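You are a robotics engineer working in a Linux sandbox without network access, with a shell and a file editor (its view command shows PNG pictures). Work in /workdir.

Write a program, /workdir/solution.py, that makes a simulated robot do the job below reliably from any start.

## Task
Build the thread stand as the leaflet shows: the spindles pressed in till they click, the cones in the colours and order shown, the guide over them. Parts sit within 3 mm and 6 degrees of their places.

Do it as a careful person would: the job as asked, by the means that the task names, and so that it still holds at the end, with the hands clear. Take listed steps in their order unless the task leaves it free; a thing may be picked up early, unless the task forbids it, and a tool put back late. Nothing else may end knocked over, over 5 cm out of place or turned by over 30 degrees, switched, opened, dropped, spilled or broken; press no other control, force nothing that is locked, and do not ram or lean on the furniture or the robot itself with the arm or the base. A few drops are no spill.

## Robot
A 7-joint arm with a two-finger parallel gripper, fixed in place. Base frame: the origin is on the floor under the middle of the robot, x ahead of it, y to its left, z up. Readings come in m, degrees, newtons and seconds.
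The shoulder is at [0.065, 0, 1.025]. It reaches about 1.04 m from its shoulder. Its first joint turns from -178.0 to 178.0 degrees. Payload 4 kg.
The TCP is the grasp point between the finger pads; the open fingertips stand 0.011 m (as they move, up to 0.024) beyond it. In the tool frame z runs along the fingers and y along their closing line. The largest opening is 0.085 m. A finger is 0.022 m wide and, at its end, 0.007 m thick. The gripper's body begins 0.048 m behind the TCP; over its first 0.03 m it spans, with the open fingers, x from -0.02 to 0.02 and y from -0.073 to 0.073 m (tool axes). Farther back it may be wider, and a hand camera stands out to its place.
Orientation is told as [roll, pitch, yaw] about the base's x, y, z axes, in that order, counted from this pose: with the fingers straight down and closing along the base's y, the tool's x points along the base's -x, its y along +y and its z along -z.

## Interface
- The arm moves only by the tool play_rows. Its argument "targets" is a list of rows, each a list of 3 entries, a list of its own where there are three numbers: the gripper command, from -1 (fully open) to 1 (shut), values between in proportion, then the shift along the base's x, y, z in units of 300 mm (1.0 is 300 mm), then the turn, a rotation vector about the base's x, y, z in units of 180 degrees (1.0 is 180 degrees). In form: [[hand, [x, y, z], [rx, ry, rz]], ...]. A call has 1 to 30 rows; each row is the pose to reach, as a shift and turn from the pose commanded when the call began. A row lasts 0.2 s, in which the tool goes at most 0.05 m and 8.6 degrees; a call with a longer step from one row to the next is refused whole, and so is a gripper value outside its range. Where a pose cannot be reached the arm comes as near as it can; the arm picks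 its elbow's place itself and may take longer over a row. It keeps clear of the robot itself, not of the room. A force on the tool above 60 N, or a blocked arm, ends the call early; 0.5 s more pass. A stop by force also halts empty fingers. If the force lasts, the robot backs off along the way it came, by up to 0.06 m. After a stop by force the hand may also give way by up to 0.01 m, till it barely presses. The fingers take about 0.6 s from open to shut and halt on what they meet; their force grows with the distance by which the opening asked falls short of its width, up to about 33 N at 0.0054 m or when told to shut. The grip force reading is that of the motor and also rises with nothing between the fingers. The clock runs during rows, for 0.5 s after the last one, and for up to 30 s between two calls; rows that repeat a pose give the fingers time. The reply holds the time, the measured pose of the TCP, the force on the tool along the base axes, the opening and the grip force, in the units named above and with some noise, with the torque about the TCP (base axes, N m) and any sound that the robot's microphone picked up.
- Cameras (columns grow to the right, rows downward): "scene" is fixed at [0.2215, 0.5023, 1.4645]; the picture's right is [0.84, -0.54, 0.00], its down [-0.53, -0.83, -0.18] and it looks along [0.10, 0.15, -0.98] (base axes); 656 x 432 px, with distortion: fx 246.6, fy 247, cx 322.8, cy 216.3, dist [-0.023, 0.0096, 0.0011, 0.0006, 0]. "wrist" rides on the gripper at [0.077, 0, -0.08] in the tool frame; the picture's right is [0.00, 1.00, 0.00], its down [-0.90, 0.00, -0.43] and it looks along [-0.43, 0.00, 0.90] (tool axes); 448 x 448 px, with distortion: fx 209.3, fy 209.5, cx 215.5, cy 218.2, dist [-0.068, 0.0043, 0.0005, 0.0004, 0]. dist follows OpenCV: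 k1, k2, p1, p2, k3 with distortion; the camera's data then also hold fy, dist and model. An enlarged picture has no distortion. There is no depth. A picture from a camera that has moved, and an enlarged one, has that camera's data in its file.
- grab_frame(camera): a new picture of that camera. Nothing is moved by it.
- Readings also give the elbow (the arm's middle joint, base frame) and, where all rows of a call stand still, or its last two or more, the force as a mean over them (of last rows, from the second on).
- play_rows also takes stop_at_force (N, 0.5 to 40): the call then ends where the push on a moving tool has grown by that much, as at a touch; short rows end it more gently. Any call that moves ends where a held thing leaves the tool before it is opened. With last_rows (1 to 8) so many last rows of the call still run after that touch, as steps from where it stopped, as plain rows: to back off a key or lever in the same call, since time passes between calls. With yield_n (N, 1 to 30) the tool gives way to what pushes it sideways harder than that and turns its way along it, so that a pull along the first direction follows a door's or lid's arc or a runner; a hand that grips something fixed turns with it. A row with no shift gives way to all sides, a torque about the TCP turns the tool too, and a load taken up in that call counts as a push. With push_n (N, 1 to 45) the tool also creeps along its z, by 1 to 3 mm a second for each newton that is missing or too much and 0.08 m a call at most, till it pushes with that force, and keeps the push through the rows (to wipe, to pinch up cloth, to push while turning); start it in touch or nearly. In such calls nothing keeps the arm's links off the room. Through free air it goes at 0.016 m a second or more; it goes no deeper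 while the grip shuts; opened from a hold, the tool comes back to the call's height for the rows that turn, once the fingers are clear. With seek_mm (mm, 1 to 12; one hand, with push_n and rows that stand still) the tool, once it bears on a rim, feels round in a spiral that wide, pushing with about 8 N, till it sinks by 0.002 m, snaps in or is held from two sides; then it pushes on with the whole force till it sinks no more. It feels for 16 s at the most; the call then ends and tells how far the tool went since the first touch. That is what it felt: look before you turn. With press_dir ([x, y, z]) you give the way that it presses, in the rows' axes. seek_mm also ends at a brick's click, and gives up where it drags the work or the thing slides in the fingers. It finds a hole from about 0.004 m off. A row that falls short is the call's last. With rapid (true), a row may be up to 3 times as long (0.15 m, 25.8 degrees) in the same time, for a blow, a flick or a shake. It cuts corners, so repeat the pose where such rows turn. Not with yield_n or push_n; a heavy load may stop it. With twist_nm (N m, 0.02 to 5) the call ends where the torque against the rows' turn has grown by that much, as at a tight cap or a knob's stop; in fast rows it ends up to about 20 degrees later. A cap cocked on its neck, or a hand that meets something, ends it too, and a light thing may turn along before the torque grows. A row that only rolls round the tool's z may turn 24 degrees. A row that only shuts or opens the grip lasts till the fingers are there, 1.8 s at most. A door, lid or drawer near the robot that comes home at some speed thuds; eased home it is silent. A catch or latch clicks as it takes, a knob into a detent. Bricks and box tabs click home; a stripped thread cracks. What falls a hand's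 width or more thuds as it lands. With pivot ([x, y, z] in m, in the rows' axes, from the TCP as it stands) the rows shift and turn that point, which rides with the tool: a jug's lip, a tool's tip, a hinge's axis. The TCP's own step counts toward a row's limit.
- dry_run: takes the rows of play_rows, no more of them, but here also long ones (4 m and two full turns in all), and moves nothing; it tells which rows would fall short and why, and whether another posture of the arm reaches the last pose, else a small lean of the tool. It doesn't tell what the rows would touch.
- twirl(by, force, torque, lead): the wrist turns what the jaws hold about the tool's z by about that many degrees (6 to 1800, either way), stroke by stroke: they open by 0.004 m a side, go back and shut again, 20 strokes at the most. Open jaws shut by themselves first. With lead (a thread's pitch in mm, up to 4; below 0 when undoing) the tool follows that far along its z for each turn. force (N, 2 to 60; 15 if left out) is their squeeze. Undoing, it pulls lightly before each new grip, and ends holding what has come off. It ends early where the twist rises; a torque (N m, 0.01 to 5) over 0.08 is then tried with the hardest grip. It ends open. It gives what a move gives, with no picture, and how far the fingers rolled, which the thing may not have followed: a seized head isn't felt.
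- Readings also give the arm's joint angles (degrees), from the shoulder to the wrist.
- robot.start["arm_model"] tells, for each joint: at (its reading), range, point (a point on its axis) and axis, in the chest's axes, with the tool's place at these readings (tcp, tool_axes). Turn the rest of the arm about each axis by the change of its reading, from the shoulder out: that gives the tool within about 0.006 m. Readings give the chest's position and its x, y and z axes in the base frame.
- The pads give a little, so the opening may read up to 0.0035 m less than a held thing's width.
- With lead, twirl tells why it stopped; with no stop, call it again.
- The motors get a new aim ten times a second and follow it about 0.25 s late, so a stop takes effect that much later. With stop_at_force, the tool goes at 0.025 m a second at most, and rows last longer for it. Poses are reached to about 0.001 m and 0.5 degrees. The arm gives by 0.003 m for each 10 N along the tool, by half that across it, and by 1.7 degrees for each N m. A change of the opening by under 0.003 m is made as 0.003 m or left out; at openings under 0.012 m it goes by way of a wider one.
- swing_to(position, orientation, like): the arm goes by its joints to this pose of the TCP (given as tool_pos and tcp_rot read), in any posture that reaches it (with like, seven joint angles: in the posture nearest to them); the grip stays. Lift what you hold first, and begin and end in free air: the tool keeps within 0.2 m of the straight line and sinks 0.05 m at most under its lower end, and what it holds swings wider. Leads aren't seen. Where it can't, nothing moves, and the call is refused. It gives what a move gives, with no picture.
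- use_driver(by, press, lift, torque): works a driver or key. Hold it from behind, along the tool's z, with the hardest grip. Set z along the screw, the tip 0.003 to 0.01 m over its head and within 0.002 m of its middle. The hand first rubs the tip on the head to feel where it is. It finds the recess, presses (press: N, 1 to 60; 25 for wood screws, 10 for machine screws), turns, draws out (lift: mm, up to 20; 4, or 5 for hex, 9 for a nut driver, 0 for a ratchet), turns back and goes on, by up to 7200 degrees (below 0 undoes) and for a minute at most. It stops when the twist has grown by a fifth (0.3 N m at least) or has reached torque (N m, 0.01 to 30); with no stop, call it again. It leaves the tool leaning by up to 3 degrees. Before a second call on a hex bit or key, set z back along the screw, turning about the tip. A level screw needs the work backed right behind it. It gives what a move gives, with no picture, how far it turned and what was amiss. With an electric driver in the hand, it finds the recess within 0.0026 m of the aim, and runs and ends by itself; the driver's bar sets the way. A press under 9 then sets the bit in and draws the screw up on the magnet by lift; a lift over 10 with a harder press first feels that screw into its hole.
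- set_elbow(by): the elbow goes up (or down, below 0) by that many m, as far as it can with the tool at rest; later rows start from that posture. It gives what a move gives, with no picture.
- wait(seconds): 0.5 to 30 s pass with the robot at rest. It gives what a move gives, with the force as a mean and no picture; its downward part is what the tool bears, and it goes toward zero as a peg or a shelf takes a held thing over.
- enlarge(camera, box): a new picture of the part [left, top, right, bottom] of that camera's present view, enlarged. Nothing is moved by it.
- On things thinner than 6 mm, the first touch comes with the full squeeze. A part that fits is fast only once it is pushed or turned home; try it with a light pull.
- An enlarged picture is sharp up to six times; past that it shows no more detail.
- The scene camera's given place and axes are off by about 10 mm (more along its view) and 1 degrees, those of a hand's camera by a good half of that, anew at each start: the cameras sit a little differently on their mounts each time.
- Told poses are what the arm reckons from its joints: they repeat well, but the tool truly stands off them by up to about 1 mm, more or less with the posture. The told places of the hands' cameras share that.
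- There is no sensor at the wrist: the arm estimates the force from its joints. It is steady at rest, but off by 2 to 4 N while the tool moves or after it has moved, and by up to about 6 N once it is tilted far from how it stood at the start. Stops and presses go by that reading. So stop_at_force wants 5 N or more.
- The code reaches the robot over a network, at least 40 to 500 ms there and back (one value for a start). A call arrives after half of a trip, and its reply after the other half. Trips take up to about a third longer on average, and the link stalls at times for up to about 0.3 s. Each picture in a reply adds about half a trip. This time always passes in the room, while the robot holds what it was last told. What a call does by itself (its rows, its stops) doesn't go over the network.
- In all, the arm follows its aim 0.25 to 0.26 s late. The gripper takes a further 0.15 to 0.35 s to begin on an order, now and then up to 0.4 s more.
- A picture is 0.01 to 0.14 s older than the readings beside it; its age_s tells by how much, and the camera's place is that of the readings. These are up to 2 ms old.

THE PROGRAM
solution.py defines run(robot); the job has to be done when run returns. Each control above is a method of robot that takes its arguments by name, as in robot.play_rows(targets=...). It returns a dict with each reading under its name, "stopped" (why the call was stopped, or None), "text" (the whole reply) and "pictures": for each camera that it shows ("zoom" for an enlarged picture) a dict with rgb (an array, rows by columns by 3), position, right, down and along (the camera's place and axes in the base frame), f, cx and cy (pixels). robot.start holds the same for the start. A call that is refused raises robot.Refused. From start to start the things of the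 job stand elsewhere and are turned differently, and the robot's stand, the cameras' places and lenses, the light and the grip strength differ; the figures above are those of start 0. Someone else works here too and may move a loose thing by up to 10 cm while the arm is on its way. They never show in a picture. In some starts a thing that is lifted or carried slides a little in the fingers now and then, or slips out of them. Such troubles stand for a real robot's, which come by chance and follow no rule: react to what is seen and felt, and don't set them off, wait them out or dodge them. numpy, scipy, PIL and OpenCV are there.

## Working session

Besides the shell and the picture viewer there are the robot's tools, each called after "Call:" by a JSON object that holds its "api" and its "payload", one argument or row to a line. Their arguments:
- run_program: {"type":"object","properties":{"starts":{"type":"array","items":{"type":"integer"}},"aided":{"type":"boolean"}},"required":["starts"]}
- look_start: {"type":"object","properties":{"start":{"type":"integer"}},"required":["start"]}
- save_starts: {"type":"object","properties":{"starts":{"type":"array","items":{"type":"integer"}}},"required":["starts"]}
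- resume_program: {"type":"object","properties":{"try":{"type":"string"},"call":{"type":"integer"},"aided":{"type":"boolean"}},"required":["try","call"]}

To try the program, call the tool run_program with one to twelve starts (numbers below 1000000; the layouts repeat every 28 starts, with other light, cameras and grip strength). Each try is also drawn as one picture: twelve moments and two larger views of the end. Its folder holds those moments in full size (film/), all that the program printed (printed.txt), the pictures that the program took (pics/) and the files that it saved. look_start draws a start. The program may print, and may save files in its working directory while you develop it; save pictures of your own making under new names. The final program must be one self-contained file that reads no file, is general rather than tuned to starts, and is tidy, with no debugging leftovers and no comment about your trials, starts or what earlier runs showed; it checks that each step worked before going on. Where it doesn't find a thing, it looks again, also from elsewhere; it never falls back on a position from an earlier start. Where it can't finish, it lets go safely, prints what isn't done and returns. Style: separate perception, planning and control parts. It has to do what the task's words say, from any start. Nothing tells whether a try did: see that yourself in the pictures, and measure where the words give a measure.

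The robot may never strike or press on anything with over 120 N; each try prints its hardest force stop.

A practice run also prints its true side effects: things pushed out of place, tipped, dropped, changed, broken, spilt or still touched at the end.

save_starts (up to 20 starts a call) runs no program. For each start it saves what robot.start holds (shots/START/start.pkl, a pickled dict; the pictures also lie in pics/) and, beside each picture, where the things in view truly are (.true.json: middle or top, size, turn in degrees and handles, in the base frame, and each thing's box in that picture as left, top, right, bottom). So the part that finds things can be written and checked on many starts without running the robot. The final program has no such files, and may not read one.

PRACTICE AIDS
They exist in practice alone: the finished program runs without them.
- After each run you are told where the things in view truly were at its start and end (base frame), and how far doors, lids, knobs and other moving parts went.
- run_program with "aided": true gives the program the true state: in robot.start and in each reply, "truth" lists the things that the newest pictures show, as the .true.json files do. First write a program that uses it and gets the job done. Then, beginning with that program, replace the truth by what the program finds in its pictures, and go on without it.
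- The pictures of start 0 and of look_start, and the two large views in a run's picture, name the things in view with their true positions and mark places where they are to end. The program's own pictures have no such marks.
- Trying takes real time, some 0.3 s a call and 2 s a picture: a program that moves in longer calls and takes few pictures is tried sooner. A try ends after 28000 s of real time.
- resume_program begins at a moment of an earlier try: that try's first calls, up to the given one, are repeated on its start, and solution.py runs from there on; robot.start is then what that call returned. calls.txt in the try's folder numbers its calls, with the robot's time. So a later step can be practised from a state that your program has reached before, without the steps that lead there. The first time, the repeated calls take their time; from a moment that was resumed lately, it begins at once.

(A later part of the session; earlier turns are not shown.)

View /workdir/tmp/y1.png

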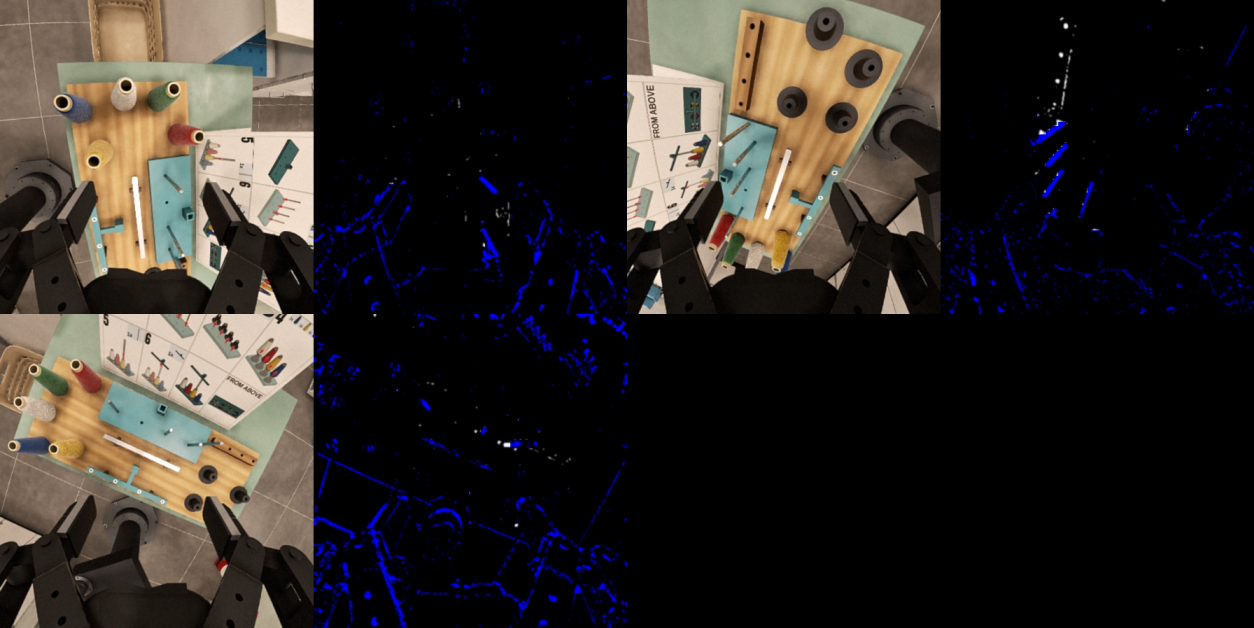

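```bash
cd /workdir && wc -l src/*.py harness.py tests.py build.py && cat src/a_geometry.py src/b_kit.py
```

```text
   241 src/a_geometry.py
   236 src/b_kit.py
   305 src/c_vision.py
   308 src/d_search.py
   452 src/e_planning.py
   259 src/f_control.py
   438 src/g_job.py
    53 harness.py
    38 tests.py
     5 build.py
  2335 total
"""Builds the thread stand of the leaflet: spindles, cone holders, cones, mast and guide.

The file has five parts: geometry and the shapes of the kit, perception, planning, control, and the job.
Lengths are in metres and poses are 4 x 4 matrices in the robot's base frame unless a name says otherwise.
"""
import copy
import itertools
from collections import Counter
from dataclasses import dataclass, field
from functools import cached_property, lru_cache

import cv2
import numpy as np
from scipy.spatial.transform import Rotation

# ======================================================================================================
# Geometry
# ======================================================================================================

MM = 0.001
DEG = np.pi / 180
EX, EY, UP = np.eye(3)


def unit(v):
    return v / np.maximum(np.linalg.norm(v, axis=-1, keepdims=True), 1e-12)


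def turn(rotvec):
    rotvec = np.array(rotvec, float)
    return Rotation.from_rotvec(rotvec.reshape(-1, 3)).as_matrix().reshape(rotvec.shape + (3,))


def turn_between(a, b):
    """Rotation vector, in base axes, that takes the orientation of pose a to that of pose b."""
    return Rotation.from_matrix(b[..., :3, :3] @ np.swapaxes(a[..., :3, :3], -1, -2)).as_rotvec()


def angle_between(a, b):
    return np.arccos(np.clip(np.sum(unit(a) * unit(b), axis=-1), -1, 1))


def pose(place=(0, 0, 0), axes=np.eye(3)):
    place, axes = np.asarray(place, float), np.asarray(axes, float)
    out = np.zeros(np.broadcast_shapes(place.shape[:-1], axes.shape[:-2]) + (4, 4))
    out[..., :3, :3], out[..., :3, 3], out[..., 3, 3] = axes, place, 1
    return out


def inverse(frame):
    back = np.swapaxes(frame[..., :3, :3], -1, -2)
    return pose(-(back @ frame[..., :3, 3:])[..., 0], back)


def apply(frame, points):
    """Points of a frame (or of a stack of frames) in the outer axes."""
    points = np.asarray(points, float)
    if points.ndim == 1:
        return frame[..., :3, :3] @ points + frame[..., :3, 3]
    return points @ np.swapaxes(frame[..., :3, :3], -1, -2) + frame[..., None, :3, 3]


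def shifted(frame, by):
    return pose(frame[..., :3, 3] + by, frame[..., :3, :3])


def raised(frame, by):
    """The frame moved along its own z."""
    return shifted(frame, by * frame[..., :3, 2])


def nudge(step):
    """Pose of a small step: three shifts, then a rotation vector."""
    return pose(step[..., :3], turn(step[..., 3:]))


def step_of(frame):
    return np.r_[frame[:3, 3], Rotation.from_matrix(frame[:3, :3]).as_rotvec()]


def axes_from(z, x_hint):
    """Right-handed axes with the given z, and x as near to the hint as can be."""
    z = unit(np.asarray(z, float))
    y = unit(np.cross(z, x_hint))
    return np.stack([np.cross(y, z), y, np.broadcast_to(z, y.shape)], axis=-1)


def heading(angle):
    return np.stack([np.cos(angle), np.sin(angle), np.zeros_like(angle)], axis=-1)


def turn_about_z(angle):
    return pose(axes=turn(np.multiply.outer(angle, UP)))


class Box:
    """Convex piece given by its limits along x, y and z of a frame, in millimetres."""

    def __init__(self, xs, ys, zs, frame=np.eye(4)):
        low, high = np.array([xs, ys, zs], float).T * MM
        self.half = (high - low) / 2
        self.centre, self.axes = apply(frame, (low + high) / 2), frame[:3, :3]
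        self.corners = apply(frame, list(itertools.product(*zip(low, high))))
        normals = np.vstack([self.axes.T, -self.axes.T])
        self.planes = np.c_[normals, -np.tile(self.half, 2) - normals @ self.centre]

    def lines(self, _eye):
        return [(self.corners[i], self.corners[i | bit]) for i in range(8) for bit in (1, 2, 4) if not i & bit]

    def distance(self, points):
        return outside(np.abs((points - self.centre) @ self.axes) - self.half)

    def balls(self):
        radius = self.half.min()
        rows = [np.linspace(-h + radius, h - radius, int(np.ceil(h / radius - 0.3))) for h in self.half]
        centres = np.array(list(itertools.product(*rows))) @ self.axes.T + self.centre
        return np.vstack([np.c_[centres, np.full(len(centres), radius)], np.c_[self.corners, np.zeros(8)]])


class Frustum:
    """Convex piece of revolution about z, from (height, radius) to (height, radius), in millimetres."""

    def __init__(self, foot, head):
        (self.z0, self.r0), (self.z1, self.r1) = np.array([foot, head], float) * MM
        self.slope = (self.r1 - self.r0) / (self.z1 - self.z0)
        around = heading(np.arange(20) * np.pi / 10)
        self.corners = np.vstack([around * self.r0 + UP * self.z0, around * self.r1 + UP * self.z1])
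        sides = np.c_[around - UP * self.slope, np.full(20, self.slope * self.z0 - self.r0)]
        self.planes = np.vstack([sides / np.hypot(1, self.slope), [0, 0, 1, -self.z1], [0, 0, -1, self.z0]])

    def radius_at(self, z):
        return self.r0 + self.slope * (z - self.z0)

    def lines(self, eye):
        """The two straight lines of the outline as seen from the eye."""
        ratio = self.radius_at(eye[2]) / max(np.hypot(eye[0], eye[1]), 1e-9)
        if abs(ratio) >= 1:
            return []
        sides = heading(np.arctan2(eye[1], eye[0]) + np.arccos(ratio) * np.array([1, -1]))
        return [(side * self.r0 + UP * self.z0, side * self.r1 + UP * self.z1) for side in sides]

    def distance(self, points):
        z = points[..., 2]
        side = np.hypot(points[..., 0], points[..., 1]) - self.radius_at(np.clip(z, self.z0, self.z1))
        return outside(np.stack([side / np.hypot(1, self.slope), np.maximum(self.z0 - z, z - self.z1)], axis=-1))

    def balls(self):
        low, high = self.z0 + self.r0, self.z1 - self.r1
        z = np.linspace(low, high, int((high - low) / self.r1) + 2) if high > low else np.r_[self.z0 + self.z1] / 2
        core = z[:, None] * UP
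        rims = self.corners[::2] if self.r0 > 5 * MM else self.corners[::5]
        return np.vstack([np.c_[core, -self.distance(core)], np.c_[rims, np.zeros(len(rims))]])


def outside(excess):
    """Signed distance from the amounts by which points exceed limits that are square to each other."""
    return np.linalg.norm(np.maximum(excess, 0), axis=-1) + np.minimum(excess.max(-1), 0)


class Shape:
    """A union of convex pieces, with the edges by which it is recognised.

    outlined: pieces whose straight edges count; rings: circles about z (x, y, z, radius, in mm);
    loops: closed chains of straight edges (mm).
    """
    SAMPLES = 36

    def __init__(self, pieces, outlined=(), rings=(), loops=()):
        self.pieces, self.outlined = pieces, outlined
        self.rings = np.array(rings, float).reshape(-1, 1, 4) * MM
        loops = [np.array(loop, float) * MM for loop in loops]
        self.segments = [pair for loop in loops for pair in zip(loop, np.roll(loop, -1, axis=0))]
        self.corners = np.vstack([piece.corners for piece in pieces])
        self.low, self.high = self.corners.min(0), self.corners.max(0)
        self.middle = (self.low + self.high) / 2
        self.radius = np.linalg.norm(self.corners - self.middle, axis=1).max()

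    @cached_property
    def balls(self):
        """Balls (x, y, z, radius) that stand in for the shape when it is tested against others."""
        return np.vstack([piece.balls() for piece in self.pieces])

    def distance(self, points):
        return np.min([piece.distance(points) for piece in self.pieces], axis=0)

    def travel(self, start, end):
        """The farthest that a point of the shape moves between two poses."""
        return np.linalg.norm(apply(end - start, self.corners), axis=1).max()

    def hides(self, eye, points, margin):
        """Which points lie behind the shape, grown by the margin, as seen from the eye (shape's frame)."""
        rays = (points - eye).T
        hidden = np.zeros(len(points), bool)
        for piece in self.pieces:
            gap = piece.planes[:, :3] @ eye + piece.planes[:, 3] - margin
            rate = piece.planes[:, :3] @ rays
            with np.errstate(divide="ignore", invalid="ignore"):
                at = -gap[:, None] / rate
            enter, leave = np.where(rate < 0, at, 0).max(0), np.where(rate >= 0, at, 1).min(0)
            hidden |= (0 < enter) & (enter < np.minimum(leave, 1))
        return hidden

    def edges(self, eye):
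        """Points and directions along each edge (edges by samples by 3), as seen from the eye (shape's frame)."""
        ends = np.reshape(self.segments + [line for piece in self.outlined for line in piece.lines(eye)], (-1, 2, 3))
        start, span = ends[:, :1], ends[:, 1:] - ends[:, :1]
        around = heading(np.arange(self.SAMPLES) * 2 * np.pi / self.SAMPLES)
        straight = start + span * np.linspace(0.07, 0.93, self.SAMPLES)[:, None]
        round_ = self.rings[..., :3] + self.rings[..., 3:] * around
        ways = [np.broadcast_to(unit(span), straight.shape), np.broadcast_to(np.cross(UP, around), round_.shape)]
        return np.concatenate([straight, round_]), np.concatenate(ways)


def clearance(balls, frames, bodies, enough=30 * MM):
    """For each frame, the least distance of its balls from the bodies (capped at `enough`)."""
    points = apply(frames, balls[:, :3])
    least = np.full(points.shape[:-1], enough)
    radii = np.broadcast_to(balls[:, 3], least.shape)
    flat = points.reshape(-1, 3)
    low, high, reach = flat.min(0), flat.max(0), enough + balls[:, 3].max()
    for shape, frame in bodies:
        corners = apply(frame, shape.corners)
        if (corners.min(0) > high + reach).any() or (corners.max(0) < low - reach).any():
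            continue
        near = ((points > corners.min(0) - (enough + radii)[..., None])
                & (points < corners.max(0) + (enough + radii)[..., None])).all(-1)
        if near.any():
            least[near] = np.minimum(least[near], shape.distance(apply(inverse(frame), points[near])) - radii[near])
    return least.min(-1)


def lathe(profile):
    return [Frustum(a, b) for a, b in zip(profile, profile[1:]) if b[0] > a[0]]


def rectangle(xs, ys, z):
    return [(xs[0], ys[0], z), (xs[1], ys[0], z), (xs[1], ys[1], z), (xs[0], ys[1], z)]


def square(half, z, y=0):
    return rectangle((-half, half), (y - half, y + half), z)
from a_geometry import *  # LINK

# ------------------------------------------------------------------------------------------------------
# The kit, its board and the hand (figures in millimetres)
# ------------------------------------------------------------------------------------------------------

# The base's frame: origin under its middle, x along the row of holes, y toward the socket.
HOLES = [(x, -15) for x in (-111, -37, 37, 111)]
SOCKET_Y = 38.4
BASE_TOP = 18
BASE_PLATE = Box((-155, 155), (-55, 55), (0, BASE_TOP))
BASE = Shape([BASE_PLATE, Box((-11.3, 11.3), (SOCKET_Y - 11.3, SOCKET_Y + 11.3), (BASE_TOP, 46))],
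             rings=[(x, y, BASE_TOP, 4.5) for x, y in HOLES],
             loops=[rectangle((-155, 155), (-55, 55), BASE_TOP), square(11.3, 45, SOCKET_Y), square(7.3, 46, SOCKET_Y)])

# The job board and what is fixed on it, in the frame of the base that it carries.
BOARD = Box((-340, 340), (-218, 62), (-10, 0))
RACK = Box((173, 327), (15, 39), (0, 22))
RACK_HOLES = [(185.2 + 43 * k, 27, 0) for k in range(4)]
RESTS = ([Box((x - 6, x + 6), (-108, -76), (0, 8)) for x in (-80, 80)] + [Box((-5, 5), (-147, -137), (0, 6))]
         + [Box((x - 7, x + 7), (-204, -187), (0, 26)) for x in (-75, 75)])
FITTINGS = Shape([RACK, *RESTS])
JOB_BOARD = Shape([BOARD, RACK, *RESTS])
TABLE = Box((-390, 390), (-235, 282), (-40, -10))
TABLE_AND_BEYOND = Shape([Box((-520, 520), (-330, 420), (-60, -10))])
HEADROOM = Shape([Box((-450, 450), (-240, 330), (-10, 290))])

# The leaflet's frame: origin in the middle of its lower edge, y toward its back.
LEAFLET_FACE = pose(axes=turn(EX * 60 * DEG))
LEAFLET = Shape([Box((-210, 210), (0, 299), (-5, 0), LEAFLET_FACE), Box((-210, 210), (0, 193), (-6, 0)),
                 Box((-150, 150), (95, 170), (0, 160))],
                loops=[apply(LEAFLET_FACE, rectangle((-210, 210), (0, 299), 0))])
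PICTURED_CONES = [(22, 63, 0), (39, 58, 0), (56, 53, 0), (74, 47, 0)]   # on its face, in the finished stand's picture

SPINDLE = Shape(lathe([(0, 3), (1, 4), (109, 4), (110, 3)]), outlined=lathe([(1, 4), (109, 4)]),
                rings=[(0, 0, 110, 3), (0, 0, 109, 4), (0, 0, 1, 4), (0, 0, 0, 3)])
HOLDER = Shape(lathe([(0, 29.9), (4, 29.9), (4, 16.4), (25, 16.4), (40, 12)]),
               outlined=lathe([(4, 16.4), (25, 16.4), (40, 12)]),
               rings=[(0, 0, 0, 29.9), (0, 0, 4, 29.9), (0, 0, 40, 12), (0, 0, 40, 4.35), (0, 0, 0, 4.35)])
CONE = Shape(lathe([(0, 20), (6, 20), (6, 24), (10.5, 27.8), (98, 17.3), (102, 13.6), (102, 12.3), (110, 11.6)]),
             outlined=lathe([(10.5, 27.8), (98, 17.3)]),
             rings=[(0, 0, 110, 11.6), (0, 0, 110, 8.65), (0, 0, 10.5, 27.8), (0, 0, 0, 20), (0, 0, 0, 17)])
MAST = Shape([Box((-6, 6), (-6, 6), (1, 239)), Box((-5, 5), (-5, 5), (0, 240))],
             outlined=[Box((-6, 6), (-6, 6), (1, 239))], loops=[square(5, 0), square(5, 240)])
GUIDE_PIECES = [Box((-10.3, 10.3), (-10.3, 10.3), (0, 28)), Box((-6, 6), (-46, -10), (20, 28)),
                Box((-125, 125), (-61.3, -45.3), (20, 28))]
GUIDE = Shape(GUIDE_PIECES, outlined=GUIDE_PIECES, rings=[(x, -53.3, 28.4, r) for x, _ in HOLES for r in (5.6, 2.8)])


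def fingertip(width):
    """How far the fingertips stand beyond the TCP at this opening (both in mm)."""
    return np.sqrt(57.5 ** 2 - (width / 2 - 5.7) ** 2) - 33


@lru_cache(maxsize=None)
def hand_shape(width):
    """The gripper, its camera and the wrist in the tool's frame, at an opening in whole millimetres."""
    def link(start, end, half_width, thickness):
        start, end = np.r_[0, start], np.r_[0, end]
        frame = pose(start * MM, axes_from(end - start, EX))
        ends = (-thickness / 2, np.linalg.norm(end - start) + thickness / 2)
        return Box((-half_width, half_width), (-thickness / 2, thickness / 2), ends, frame)

    tip = fingertip(width)
    knuckle = np.array([width / 2 + 7.5, tip - 44.5])
    swing = 33.3 * DEG - np.arcsin((knuckle[0] - 13.2) / 57.5)
    crank = np.array([30.6, -83.5]) + 31.7 * np.array([np.cos(swing), np.sin(swing)])
    heel = knuckle + (18, -6.5)
    pieces = [Box((-19, 19), (-28, 28), (-62, -48)), Box((-20, 20), (-40, 40), (-80, -60)),
              Box((64, 102), (-15, 15), (-110, -74)), Box((-59, 80), (-16, 16), (-121, -90)),
              Box((-59, -30), (-16, 16), (-108, -78)),
              Box((20, 75), (-46, 46), (-172, -138)), *lathe([(-310, 47), (-135, 47), (-135, 39), (-78, 39)])]
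    for side in ((1, 1), (-1, 1)):
        pieces += [Box((-11, 11), sorted([side[0] * width / 2, side[0] * (width / 2 + 7.5)]), (tip - 37.5, tip)),
                   link((knuckle + (1, 25)) * side, (knuckle + (2, 2)) * side, 12, 12),
                   link((knuckle + (5, 11)) * side, heel * side, 13.5, 13),
                   link(heel * side, crank * side, 13.5, 13),
                   link(np.multiply((13.2, -77.5), side), knuckle * side, 19.5, 13),
                   link(np.multiply((30.6, -83.5), side), crank * side, 12, 16)]
    return Shape(pieces)


@dataclass(eq=False)
class Kind:
    """What all parts of one sort have in common. Their z points up when they are in place."""
    name: str
    shape: Shape
    turns: int              # how many turns about z look alike (0: all of them)
    reversible: bool        # whether either end may be the lower one
    rests: tuple            # tilts about x (degrees) at which it may be found
    parks: tuple            # those at which it can be put down on a flat top
    holds: tuple            # height and width (mm) at which the fingers may take it, each with a demerit
    bites: tuple            # how far the fingertips may pass its axis when they come from the side, mm
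    tilt: float             # best angle between the fingers' way and its axis, degrees
    detail: float           # finest pixel that helps to measure it, mm
    clicks: bool = False    # whether it has to be pressed till it clicks


SPINDLES = Kind("spindle", SPINDLE, turns=0, reversible=True, rests=(90, 0, 80, 70), parks=(90,),
                holds=((98, 8, 0),), bites=(20, 2.6), tilt=18, detail=0.12, clicks=True)
HOLDERS = Kind("cone holder", HOLDER, turns=0, reversible=False, rests=(0, 14, 116, 180), parks=(0, 116),
               holds=((22, 33, 0),), bites=(20, 10), tilt=28, detail=0.25)
CONES = Kind("cone", CONE, turns=0, reversible=False, rests=(0, 97), parks=(0, 97),
             holds=((80, 41, 0), (62, 45, 0.7), (42, 50, 1.5), (22, 55, 2.5)), bites=(20, 15, 9), tilt=20, detail=0.3)
MASTS = Kind("mast", MAST, turns=4, reversible=True, rests=(90,), parks=(90,),
             holds=((140, 12, 0), (152, 12, 0.1), (164, 12, 0.4), (125, 12, 0.4)), bites=(10.5, 4.3), tilt=58, detail=0.2)
GUIDES = Kind("guide", GUIDE, turns=1, reversible=False, rests=(0, 21.4, 180), parks=(21.4, 180),
              holds=((18, 21, 0),), bites=(20, 9), tilt=20, detail=0.3)

CONE_COLOURS = ("red", "yellow", "green", "blue", "white")
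KIT = [(MASTS, "white"), (GUIDES, "teal"), *[(HOLDERS, "black")] * 4, *((CONES, colour) for colour in CONE_COLOURS),
       *[(SPINDLES, "steel")] * 4]


@dataclass(eq=False)
class Part:
    kind: Kind
    colour: str
    pose: np.ndarray

    @property
    def middle(self):
        return apply(self.pose, self.kind.shape.middle)


@dataclass(eq=False)
class Seat:
    """A place for a part, relative to the base or to the part that carries it.

    entry: the part's travel from meeting its counterpart, at the seat's mouth, to sitting home.
    """
    kind: Kind
    colour: str
    offset: np.ndarray
    entry: float
    carrier: "Seat" = None
    part: Part = None
    pressed: bool = False   # whether a part that clicks has been pressed home
    amiss: int = 0          # how often a part has been seen not to sit right in it

    @property
    def name(self):
        return f"{self.colour} {self.kind.name}"

    @property
    def done(self):
        return self.part is not None and (self.pressed or not self.kind.clicks)

    def takes(self, part):
        return (self.kind, self.colour) == (part.kind, part.colour)


def stand_seats(cone_colours):
    """All seats in the order of the leaflet's steps; the colours are those of the cones from left to right."""
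    spindles = [Seat(SPINDLES, "steel", pose(np.array([x, y, 5]) * MM), 13 * MM) for x, y in HOLES]
    holders = [Seat(HOLDERS, "black", pose(UP * 13 * MM), 97 * MM, spindle) for spindle in spindles]
    cones = [Seat(CONES, colour, pose(UP * 17 * MM), 93 * MM, spindle) for spindle, colour in zip(spindles, cone_colours)]
    mast = Seat(MASTS, "white", pose(np.array([0, SOCKET_Y, BASE_TOP]) * MM), 28 * MM)
    return spindles + holders + cones + [mast, Seat(GUIDES, "teal", pose(UP * 220 * MM), 20 * MM, mast)]


@dataclass
class World:
    """What is known of the things on the table. The table's frame is where the base was at first."""
    table: np.ndarray
    base: np.ndarray
    leaflet: np.ndarray = None
    parts: list = field(default_factory=list)
    seats: list = field(default_factory=list)

    def fixtures(self):
        return [(TABLE_AND_BEYOND, self.table), (JOB_BOARD, self.base), (BASE, self.base)]

    def things(self, *without):
        """The leaflet and the parts, as (shape, pose)."""
        leaflet = [] if self.leaflet is None else [(LEAFLET, self.leaflet)]
        return leaflet + [(part.kind.shape, part.pose) for part in self.parts if part not in without]

    def bodies(self, *without):
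        return self.fixtures() + self.things(*without)

    def unknown(self):
        """The room that is left for things that haven't been surveyed yet, as (shape, pose)."""
        return [] if self.seats else [(HEADROOM, shifted(self.table, -UP * 160 * MM * (self.leaflet is not None)))]

    def loose(self):
        return [part for part in self.parts if all(seat.part is not part for seat in self.seats)]

    def next_seats(self):
        """The empty seats of the leaflet's first step that isn't done."""
        empty = [seat for seat in self.seats if seat.part is None]
        return [seat for seat in empty if seat.kind is empty[0].kind]

    def unseat(self, part):
        for seat in self.seats:
            if seat.part is part:
                seat.part, seat.pressed = None, False

    def move_base(self, frame):
        for seat in self.seats:
            if seat.part is not None:
                seat.part.pose = frame @ inverse(self.base) @ seat.part.pose
        self.base = frame

    def wants(self, part):
        """Whether the stand has an empty seat for such a part."""
        return any(seat.part is None and seat.takes(part) for seat in self.seats)

    def place_of(self, seat):
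        """A part's pose in a seat; on a carrier that leans, upright under the carrier's top."""
        if seat.carrier is None:
            return self.base @ seat.offset
        mouth = raised(seat.carrier.part.pose @ seat.offset, seat.entry)
        return pose(mouth[:3, 3] - UP * seat.entry, axes_from(UP, mouth[:3, 0]))

    def mouth_of(self, seat):
        return self.place_of(seat)[:3, 3] + UP * seat.entry

    def sunk(self, kind, frame):
        """How far a part at this pose has to rise to be free of a seat that it stands in."""
        ways_out = [self.mouth_of(seat) - frame[:3, 3] for seat in self.seats
                    if seat.kind is kind and (seat.carrier is None or seat.carrier.part is not None)]
        return max([0] + [way[2] for way in ways_out if np.hypot(*way[:2]) < 12 * MM])

    def missing(self):
        """The parts of the kit whose place is unknown, as (kind, colour)."""
        return list((Counter(KIT) - Counter((part.kind, part.colour) for part in self.parts)).elements())

    def floor(self, points):
        """The height of the table, the board or the base under points."""
        heights = np.zeros(points.shape[:-1])
        for box, frame in ((TABLE, self.table), (BOARD, self.base), (BASE_PLATE, self.base)):
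            local = apply(inverse(frame), points) - box.centre
            over = (np.abs(local) < box.half)[..., :2].all(-1) | (box is TABLE)
            heights[over] = frame[2, 3] + box.centre[2] + box.half[2]
        return heights
```

```bash
cd /workdir && cat src/c_vision.py
```

```text
from b_kit import *  # LINK

# ======================================================================================================
# Perception
# ======================================================================================================


@dataclass
class Camera:
    """A camera: the correction (in its own frame) of the pose that is told for it, and the logs of white paper in it."""
    mount: np.ndarray = field(default_factory=lambda: np.eye(4))
    white: np.ndarray = None


class View:
    """One picture and what it takes to relate its pixels to the room."""

    def __init__(self, picture, camera):
        left, _, right = np.linalg.svd(np.column_stack([picture["right"], picture["down"], picture["along"]]))
        self.told = pose(picture["position"], left @ right)
        self.camera = camera
        self.tool, self.covers = None, []    # for the hand's camera: the tool's pose, and what moves with it
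        self.earlier = None                  # an earlier view from the same place
        self.focal = np.array([picture["f"], picture.get("fy", picture["f"])], float)
        self.centre = np.array([picture["cx"], picture["cy"]], float) - 0.5
        self.distortion = np.array(picture.get("dist", np.zeros(5)), float)
        self.rgb = np.asarray(picture["rgb"], np.float32)
        self.size = np.array(self.rgb.shape[1::-1])
        self.tone = cv2.GaussianBlur(255 * (self.rgb / 255) ** 0.75, (0, 0), 0.7)
        self.edge_maps = {}

    @property
    def pose(self):
        return self.told @ self.camera.mount

    @property
    def eye(self):
        return self.pose[:3, 3]

    def carried(self, tool, hand=None):
        """This view as if the tool that bears the camera had stood at another pose."""
        other = copy.copy(self)
        other.told, other.tool = tool @ inverse(self.tool) @ self.told, tool
        other.covers = [(hand or self.covers[0][0], tool)]
        return other

    def project(self, points):
        """Pixels of points; those beside or behind the camera fall far outside the picture."""
        local = (points - self.eye) @ self.pose[:3, :3]
        x, y = np.moveaxis(np.clip(local[..., :2] / np.maximum(local[..., 2:], 1e-6), -1.9, 1.9), -1, 0)
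        k1, k2, p1, p2, k3 = self.distortion
        r2 = x * x + y * y
        gain = 1 + np.minimum(r2, 3) * (k1 + np.minimum(r2, 3) * (k2 + r2 * k3))
        bent = [x * gain + 2 * p1 * x * y + p2 * (r2 + 2 * x * x), y * gain + p1 * (r2 + 2 * y * y) + 2 * p2 * x * y]
        return np.stack(bent, axis=-1) * self.focal + self.centre

    def on_level(self, pixels, height):
        """The points at a height that show at these pixels."""
        matrix = np.array([[self.focal[0], 0, self.centre[0]], [0, self.focal[1], self.centre[1]], [0, 0, 1]])
        flat = cv2.undistortPoints(np.asarray(pixels, float).reshape(-1, 1, 2), matrix, self.distortion)[:, 0]
        rays = np.c_[flat, np.ones(len(flat))] @ self.pose[:3, :3].T
        return self.eye + rays * (height - self.eye[2]) / np.minimum(rays[:, 2:], -1e-3)

    def frames(self, pixels, border=2):
        return ((pixels >= border) & (pixels <= self.size - 1 - border)).all(-1)

    def pixel_size(self, point):
        return np.linalg.norm(point - self.eye) / self.focal[0]

    def shows(self, points, covers=()):
        """Which points lie in the picture, clear of the hand and of the given (shape, pose) pairs."""
        shown = self.frames(self.project(points))
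        for shape, frame in [*self.covers, *covers]:
            rays, to_middle = points - self.eye, apply(frame, shape.middle) - self.eye
            nearest = np.clip(rays @ to_middle / (rays ** 2).sum(-1), 0, 1)[..., None] * rays
            doubtful = shown & (np.linalg.norm(nearest - to_middle, axis=-1) < shape.radius)
            if doubtful.any():
                back = inverse(frame)
                shown[doubtful] = ~shape.hides(apply(back, self.eye), apply(back, points[doubtful]), 0.4 * MM)
        return shown

    def sample(self, image, pixels):
        """Values of an image-sized array at pixels, which may be stacked in any way."""
        x, y = np.moveaxis(np.clip(np.rint(pixels), 0, self.size - 1).astype(int), -1, 0)
        return image[y, x]

    @cached_property
    def grain(self):
        """Per pixel, the way across the edge there as a complex number of twice its angle, near 0 in flat places."""
        slope = cv2.Sobel(self.tone, cv2.CV_32F, 1, 0) / 8 + 1j * cv2.Sobel(self.tone, cv2.CV_32F, 0, 1) / 8
        doubled, power = (slope ** 2).sum(-1), (np.abs(slope) ** 2).sum(-1)
        real, imaginary, power = (cv2.GaussianBlur(a, (0, 0), 0.8) for a in (doubled.real, doubled.imag, power))
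        return (real + 1j * imaginary) / (power + 12)

    @cached_property
    def logs(self):
        return np.log(cv2.GaussianBlur(self.rgb, (0, 0), 0.8) + 6)

    @cached_property
    def relief(self):
        """Per pixel, how much it stands out from its surroundings."""
        return np.abs(self.logs - np.log(cv2.medianBlur(np.uint8(self.rgb), 15) + np.float32(6))).max(-1)

    def novel(self, height):
        """Which pixels show a narrow thing, near a height, that the earlier view doesn't show."""
        if self.earlier is None:
            return np.zeros(self.relief.shape, bool)
        pixels = np.stack(np.meshgrid(*map(np.arange, self.size)), axis=-1)
        there = self.earlier.project(self.on_level(pixels, height)).reshape(pixels.shape)
        return self.relief - self.earlier.sample(cv2.dilate(self.earlier.relief, np.ones((3, 3))), there) > 0.07

    def edge_near(self, pixels, across, slack):
        """How clearly an edge with the given way across it passes within `slack` pixels, from 0 to 1."""
        slack = int(min(slack, 16))
        if slack not in self.edge_maps:
            disc = cv2.getStructuringElement(cv2.MORPH_ELLIPSE, (2 * slack + 1, 2 * slack + 1))
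            fits = [(self.grain * np.exp(-1j * k * np.pi / 6)).real.astype(np.float32) for k in range(12)]
            self.edge_maps[slack] = np.stack([cv2.dilate(np.maximum(fit, 0) ** 3, disc) for fit in fits])
        x, y = np.moveaxis(np.clip(np.rint(pixels), 0, self.size - 1).astype(int), -1, 0)
        way = np.rint(np.arctan2(across[..., 1], across[..., 0]) * 12 / np.pi).astype(int) % 12
        return self.edge_maps[slack][way, y, x] * self.frames(pixels)


class Outline:
    """The edge points of a shape at a pose that a view shows, with their pixels and the ways across them."""

    def __init__(self, view, shape, frame, covers=()):
        eye = apply(inverse(frame), view.eye)
        local, ways = shape.edges(eye)
        facing = ~shape.hides(eye, local.reshape(-1, 3), -0.4 * MM).reshape(local.shape[:2])
        shown = facing.copy()
        shown[facing] = view.shows(apply(frame, local[facing]), covers)
        gaps = np.linalg.norm(np.diff(view.project(apply(frame, local)), axis=1), axis=-1).mean(1)
        stride = np.ceil(np.maximum(shown.sum(1) / 18, 2 / (gaps + 1e-6))).astype(int)[:, None]
        kept = shown & (np.cumsum(shown, axis=1) % stride == stride // 2)
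        self.view, self.share, self.local = view, shown.sum() / max(facing.sum(), 1), local[kept]
        points = apply(frame, self.local)
        self.pixels = view.project(points)
        self.along = unit(view.project(points + ways[kept] @ frame[:3, :3].T * 1e-4) - self.pixels)
        self.across = self.along[:, ::-1] * (1, -1)
        self.pixel_size = view.pixel_size(apply(frame, shape.middle))
        self.offsets = self.strengths = None

    def seek(self, reach):
        """Notes for each point the strongest edges of the picture that run its way within reach (m)."""
        span = int(np.clip(reach / self.pixel_size, 2, 40))
        steps = np.arange(-span - 1, span + 1.1, 0.5)
        strip = (self.pixels[:, None, None] + self.across[:, None, None] * steps[:, None, None]
                 + self.along[:, None, None] * np.array([-1.2, 0, 1.2])[:, None]).astype(np.float32)
        strip = strip.reshape(len(strip), -1, 2)
        tones = cv2.remap(self.view.tone, strip, None, cv2.INTER_LINEAR, borderMode=cv2.BORDER_REPLICATE)
        tones = tones.reshape(len(strip), len(steps), 3, 3)
        rise = np.linalg.norm((tones[:, 2:] - tones[:, :-2]).mean(2), axis=-1)
        drift = np.linalg.norm(tones[:, 1:-1, 2] - tones[:, 1:-1, 0], axis=-1) / 2.4
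        before, here, after = rise[:, :-2], rise[:, 1:-1], rise[:, 2:]
        peaks = np.where((here >= before) & (here > after) & (here > 2.5 + 1.5 * drift[:, 1:-1]), here, 0)
        places = steps[2:-2] + 0.25 * np.clip((before - after) / np.minimum(before - 2 * here + after, -1e-6), -2, 2)
        best = np.argsort(-peaks, axis=1)[:, :4]
        self.offsets, self.strengths = np.take_along_axis(places, best, 1), np.take_along_axis(peaks, best, 1)

    def misfit(self, frame, tolerance):
        """Per point: its place, its distance from the likeliest edge (pixels), that distance's gradient, a weight."""
        points = apply(frame, self.local)
        moved = self.view.project(points[None] + np.vstack([np.zeros(3), np.eye(3) * 1e-5])[:, None])
        across = ((moved - self.pixels) * self.across).sum(-1)
        errors = across[0][:, None] - self.offsets
        scale = max(tolerance / self.pixel_size, 0.45)
        weights = np.sqrt(self.strengths / (self.strengths + 25)) / (1 + (errors / scale) ** 2) ** 2
        pick = np.arange(len(points)), weights.argmax(1)
        noise = np.hypot(0.5 * scale, 0.15 * MM / self.pixel_size)
        return points, errors[pick], (across[1:] - across[0]).T / 1e-5, weights[pick] / (2 * noise) ** 2

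    def support(self):
        """Per point, how well the picture bears it out, from -1 (an edge runs across it) to 1."""
        way = self.across[:, 0] + 1j * self.across[:, 1]
        return (self.view.sample(self.view.grain, self.pixels) * np.conj(way) ** 2).real


def outlines(views, shape, frame, covers=(), reach=None):
    found = [Outline(view, shape, frame, covers) for view in views]
    found = [outline for outline in found if len(outline.local) >= 5]
    if reach:
        for outline in found:
            outline.seek(reach)
    return found


def support(views, shape, frame, covers=()):
    """How well the views bear out a shape at a pose (0 if they don't show it), and the most of it that one shows."""
    seen = outlines(views, shape, frame, covers)
    if not seen:
        return 0.0, 0.0
    return np.concatenate([outline.support() for outline in seen]).mean(), max(outline.share for outline in seen)


class Guess:
    """Where a thing is expected: a pose, and how far off it may be.

    spread: three shifts (mm) and three turns (degrees) in the frame `about`; a point stands for level axes there.
    """

    def __init__(self, frame, spread, about):
        self.frame = frame
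        self.spread = np.array(spread, float) * np.repeat([MM, DEG], 3)
        self.about = about if np.ndim(about) == 2 else pose(about)

    def at(self, steps):
        return self.about @ nudge(steps) @ inverse(self.about) @ self.frame

    def play(self, shape):
        """About how far the shape's points may be from where they are expected."""
        arm = np.linalg.norm(apply(self.frame, shape.middle) - self.about[:3, 3]) + 0.6 * shape.radius
        return np.hypot(self.spread[:3].max(), arm * self.spread[3:].max())


def scan(views, shape, guess, covers, count=4):
    """A few distinct steps from the guess at which the shape's edges lie near edges of the views."""
    seen = outlines(views, shape, guess.frame, covers)
    random = np.random.default_rng(0)
    steps = random.normal(size=(1500, 6))
    play = guess.play(shape)
    for slack in 0.4 / 2 ** np.arange(max(3, np.log2(play / (3 * MM)))):
        frames, scores = guess.at(steps * guess.spread), -0.002 * (steps ** 2).sum(1)
        for outline in seen:
            some = slice(None, None, len(outline.local) * len(seen) // 120 + 1)
            pixels = outline.view.project(apply(frames, outline.local[some]))
            near = outline.view.edge_near(pixels, outline.across[some], slack * play / outline.pixel_size)
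            scores += near.mean(1) / len(seen)
        best = distinct(steps[np.argsort(-scores)[:300]], 2 * slack, 24, guess, shape, play)
        steps = np.vstack([best, np.repeat(best, 30, axis=0) + random.normal(size=(30 * len(best), 6)) * slack])
    return best[:count] * guess.spread


def distinct(steps, share, count, guess, shape, play):
    """The first steps, in units of the guess's spread, that put the shape at places apart from each other."""
    ends = apply(guess.at(steps * guess.spread), [shape.low, shape.high])
    kept, left = [], np.ones(len(steps), bool)
    while left.any() and len(kept) < count:
        kept.append(left.argmax())
        left &= np.linalg.norm(ends - ends[kept[-1]], axis=-1).max(1) > share * play
    return steps[kept]


def refine(views, shape, guess, covers, step, reach):
    """The step from the guess, near the given one, at which the shape's edges best match the views."""
    stiffness, axes = np.diag(1 / guess.spread ** 2), guess.about[:3, :3]
    while reach > 0.4 * MM:
        seen = outlines(views, shape, guess.at(step), covers, reach)
        for tolerance in reach * np.array([0.6, 0.4, 0.3, 0.2]):
            matrix, pull, frame = stiffness.copy(), stiffness @ step, guess.at(step)
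            for outline in seen:
                points, errors, gradients, weights = outline.misfit(frame, tolerance)
                rows = np.c_[gradients @ axes, np.cross(points - apply(guess.about, step[:3]), gradients) @ axes]
                matrix += rows.T @ (rows * weights[:, None])
                pull += rows.T @ (errors * weights)
            step = step - np.linalg.solve(matrix, pull)
        reach /= 2.2
    return step


def locate(views, shape, guess, covers=(), starts=()):
    """The pose near the guess that the views bear out best, and how well they do. starts: more steps to try."""
    reach = np.clip(0.4 * guess.play(shape), 1.2 * MM, 4 * MM)
    found = []
    for step in [np.zeros(6), *starts, *scan(views, shape, guess, covers)]:
        step = refine(views, shape, guess, covers, step, reach)
        borne = support(views, shape, guess.at(step), covers)[0]
        found.append((borne - 0.004 * ((step / guess.spread) ** 2).sum(), borne, guess.at(step)))
    _, borne, frame = max(found, key=lambda entry: entry[0])
    return frame, borne


def calibrate(views, base, covers=()):
    """Corrects the mount of the views' camera together with the base's pose, which is returned."""
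    camera = views[0].camera
    stiffness = np.diag(1 / np.r_[[8 * MM] * 3, [1 * DEG] * 3, [50 * MM] * 3, 0.05 * DEG, 0.05 * DEG, 5 * DEG] ** 2)
    apart = [locate([view], BASE, Guess(base, (8, 8, 8, 0.7, 0.7, 1), base), covers)[0] for view in views]
    for tolerances in ((30, 15, 8, 4, 2, 1), (1.5, 1, 0.6, 0.4), (0.6, 0.4, 0.3, 0.2)):
        seen = [outline for view, frame in zip(views, apart) for outline in outlines([view], BASE, frame, covers, 2 * MM)]
        for tolerance in tolerances:
            matrix = stiffness.copy()
            pull = stiffness @ np.r_[step_of(camera.mount), np.zeros(3), np.cross(UP, base[:3, 2])]
            for outline in seen:
                points, errors, gradients, weights = outline.misfit(base, tolerance * MM)
                eye, axes = outline.view.eye, outline.view.pose[:3, :3]
                rows = np.c_[-gradients @ axes, -np.cross(points - eye, gradients) @ axes,
                             gradients, np.cross(points - base[:3, 3], gradients)]
                matrix += rows.T @ (rows * weights[:, None])
                pull += rows.T @ (errors * weights)
            step = -np.linalg.solve(matrix, pull)
            camera.mount = camera.mount @ nudge(step[:6])
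            base = pose(base[:3, 3] + step[6:9], turn(step[9:]) @ base[:3, :3])
        apart = [base] * len(views)
    return base


def reconcile(tools, cameras):
    """From tool poses as read and camera poses as told with them: the camera's pose in the tool's frame, and the
    steady shift and turn (base axes) that the readings lack."""
    mount = inverse(tools[0]) @ cameras[0]
    expected = tools @ mount
    gaps = np.stack([(cameras - expected)[:, :3, 3], turn_between(expected, cameras)], axis=-1).reshape(-1, 2)
    rows = np.concatenate([tools[:, :3, :3], np.broadcast_to(np.eye(3), tools[:, :3, :3].shape)], axis=2).reshape(-1, 6)
    own, offset = np.linalg.solve(rows.T @ rows + 0.02 * np.eye(6), rows.T @ gaps).reshape(2, 3, 2).swapaxes(1, 2)
    return pose(mount[:3, 3] + own[0], turn(own[1]) @ mount[:3, :3]), offset
```

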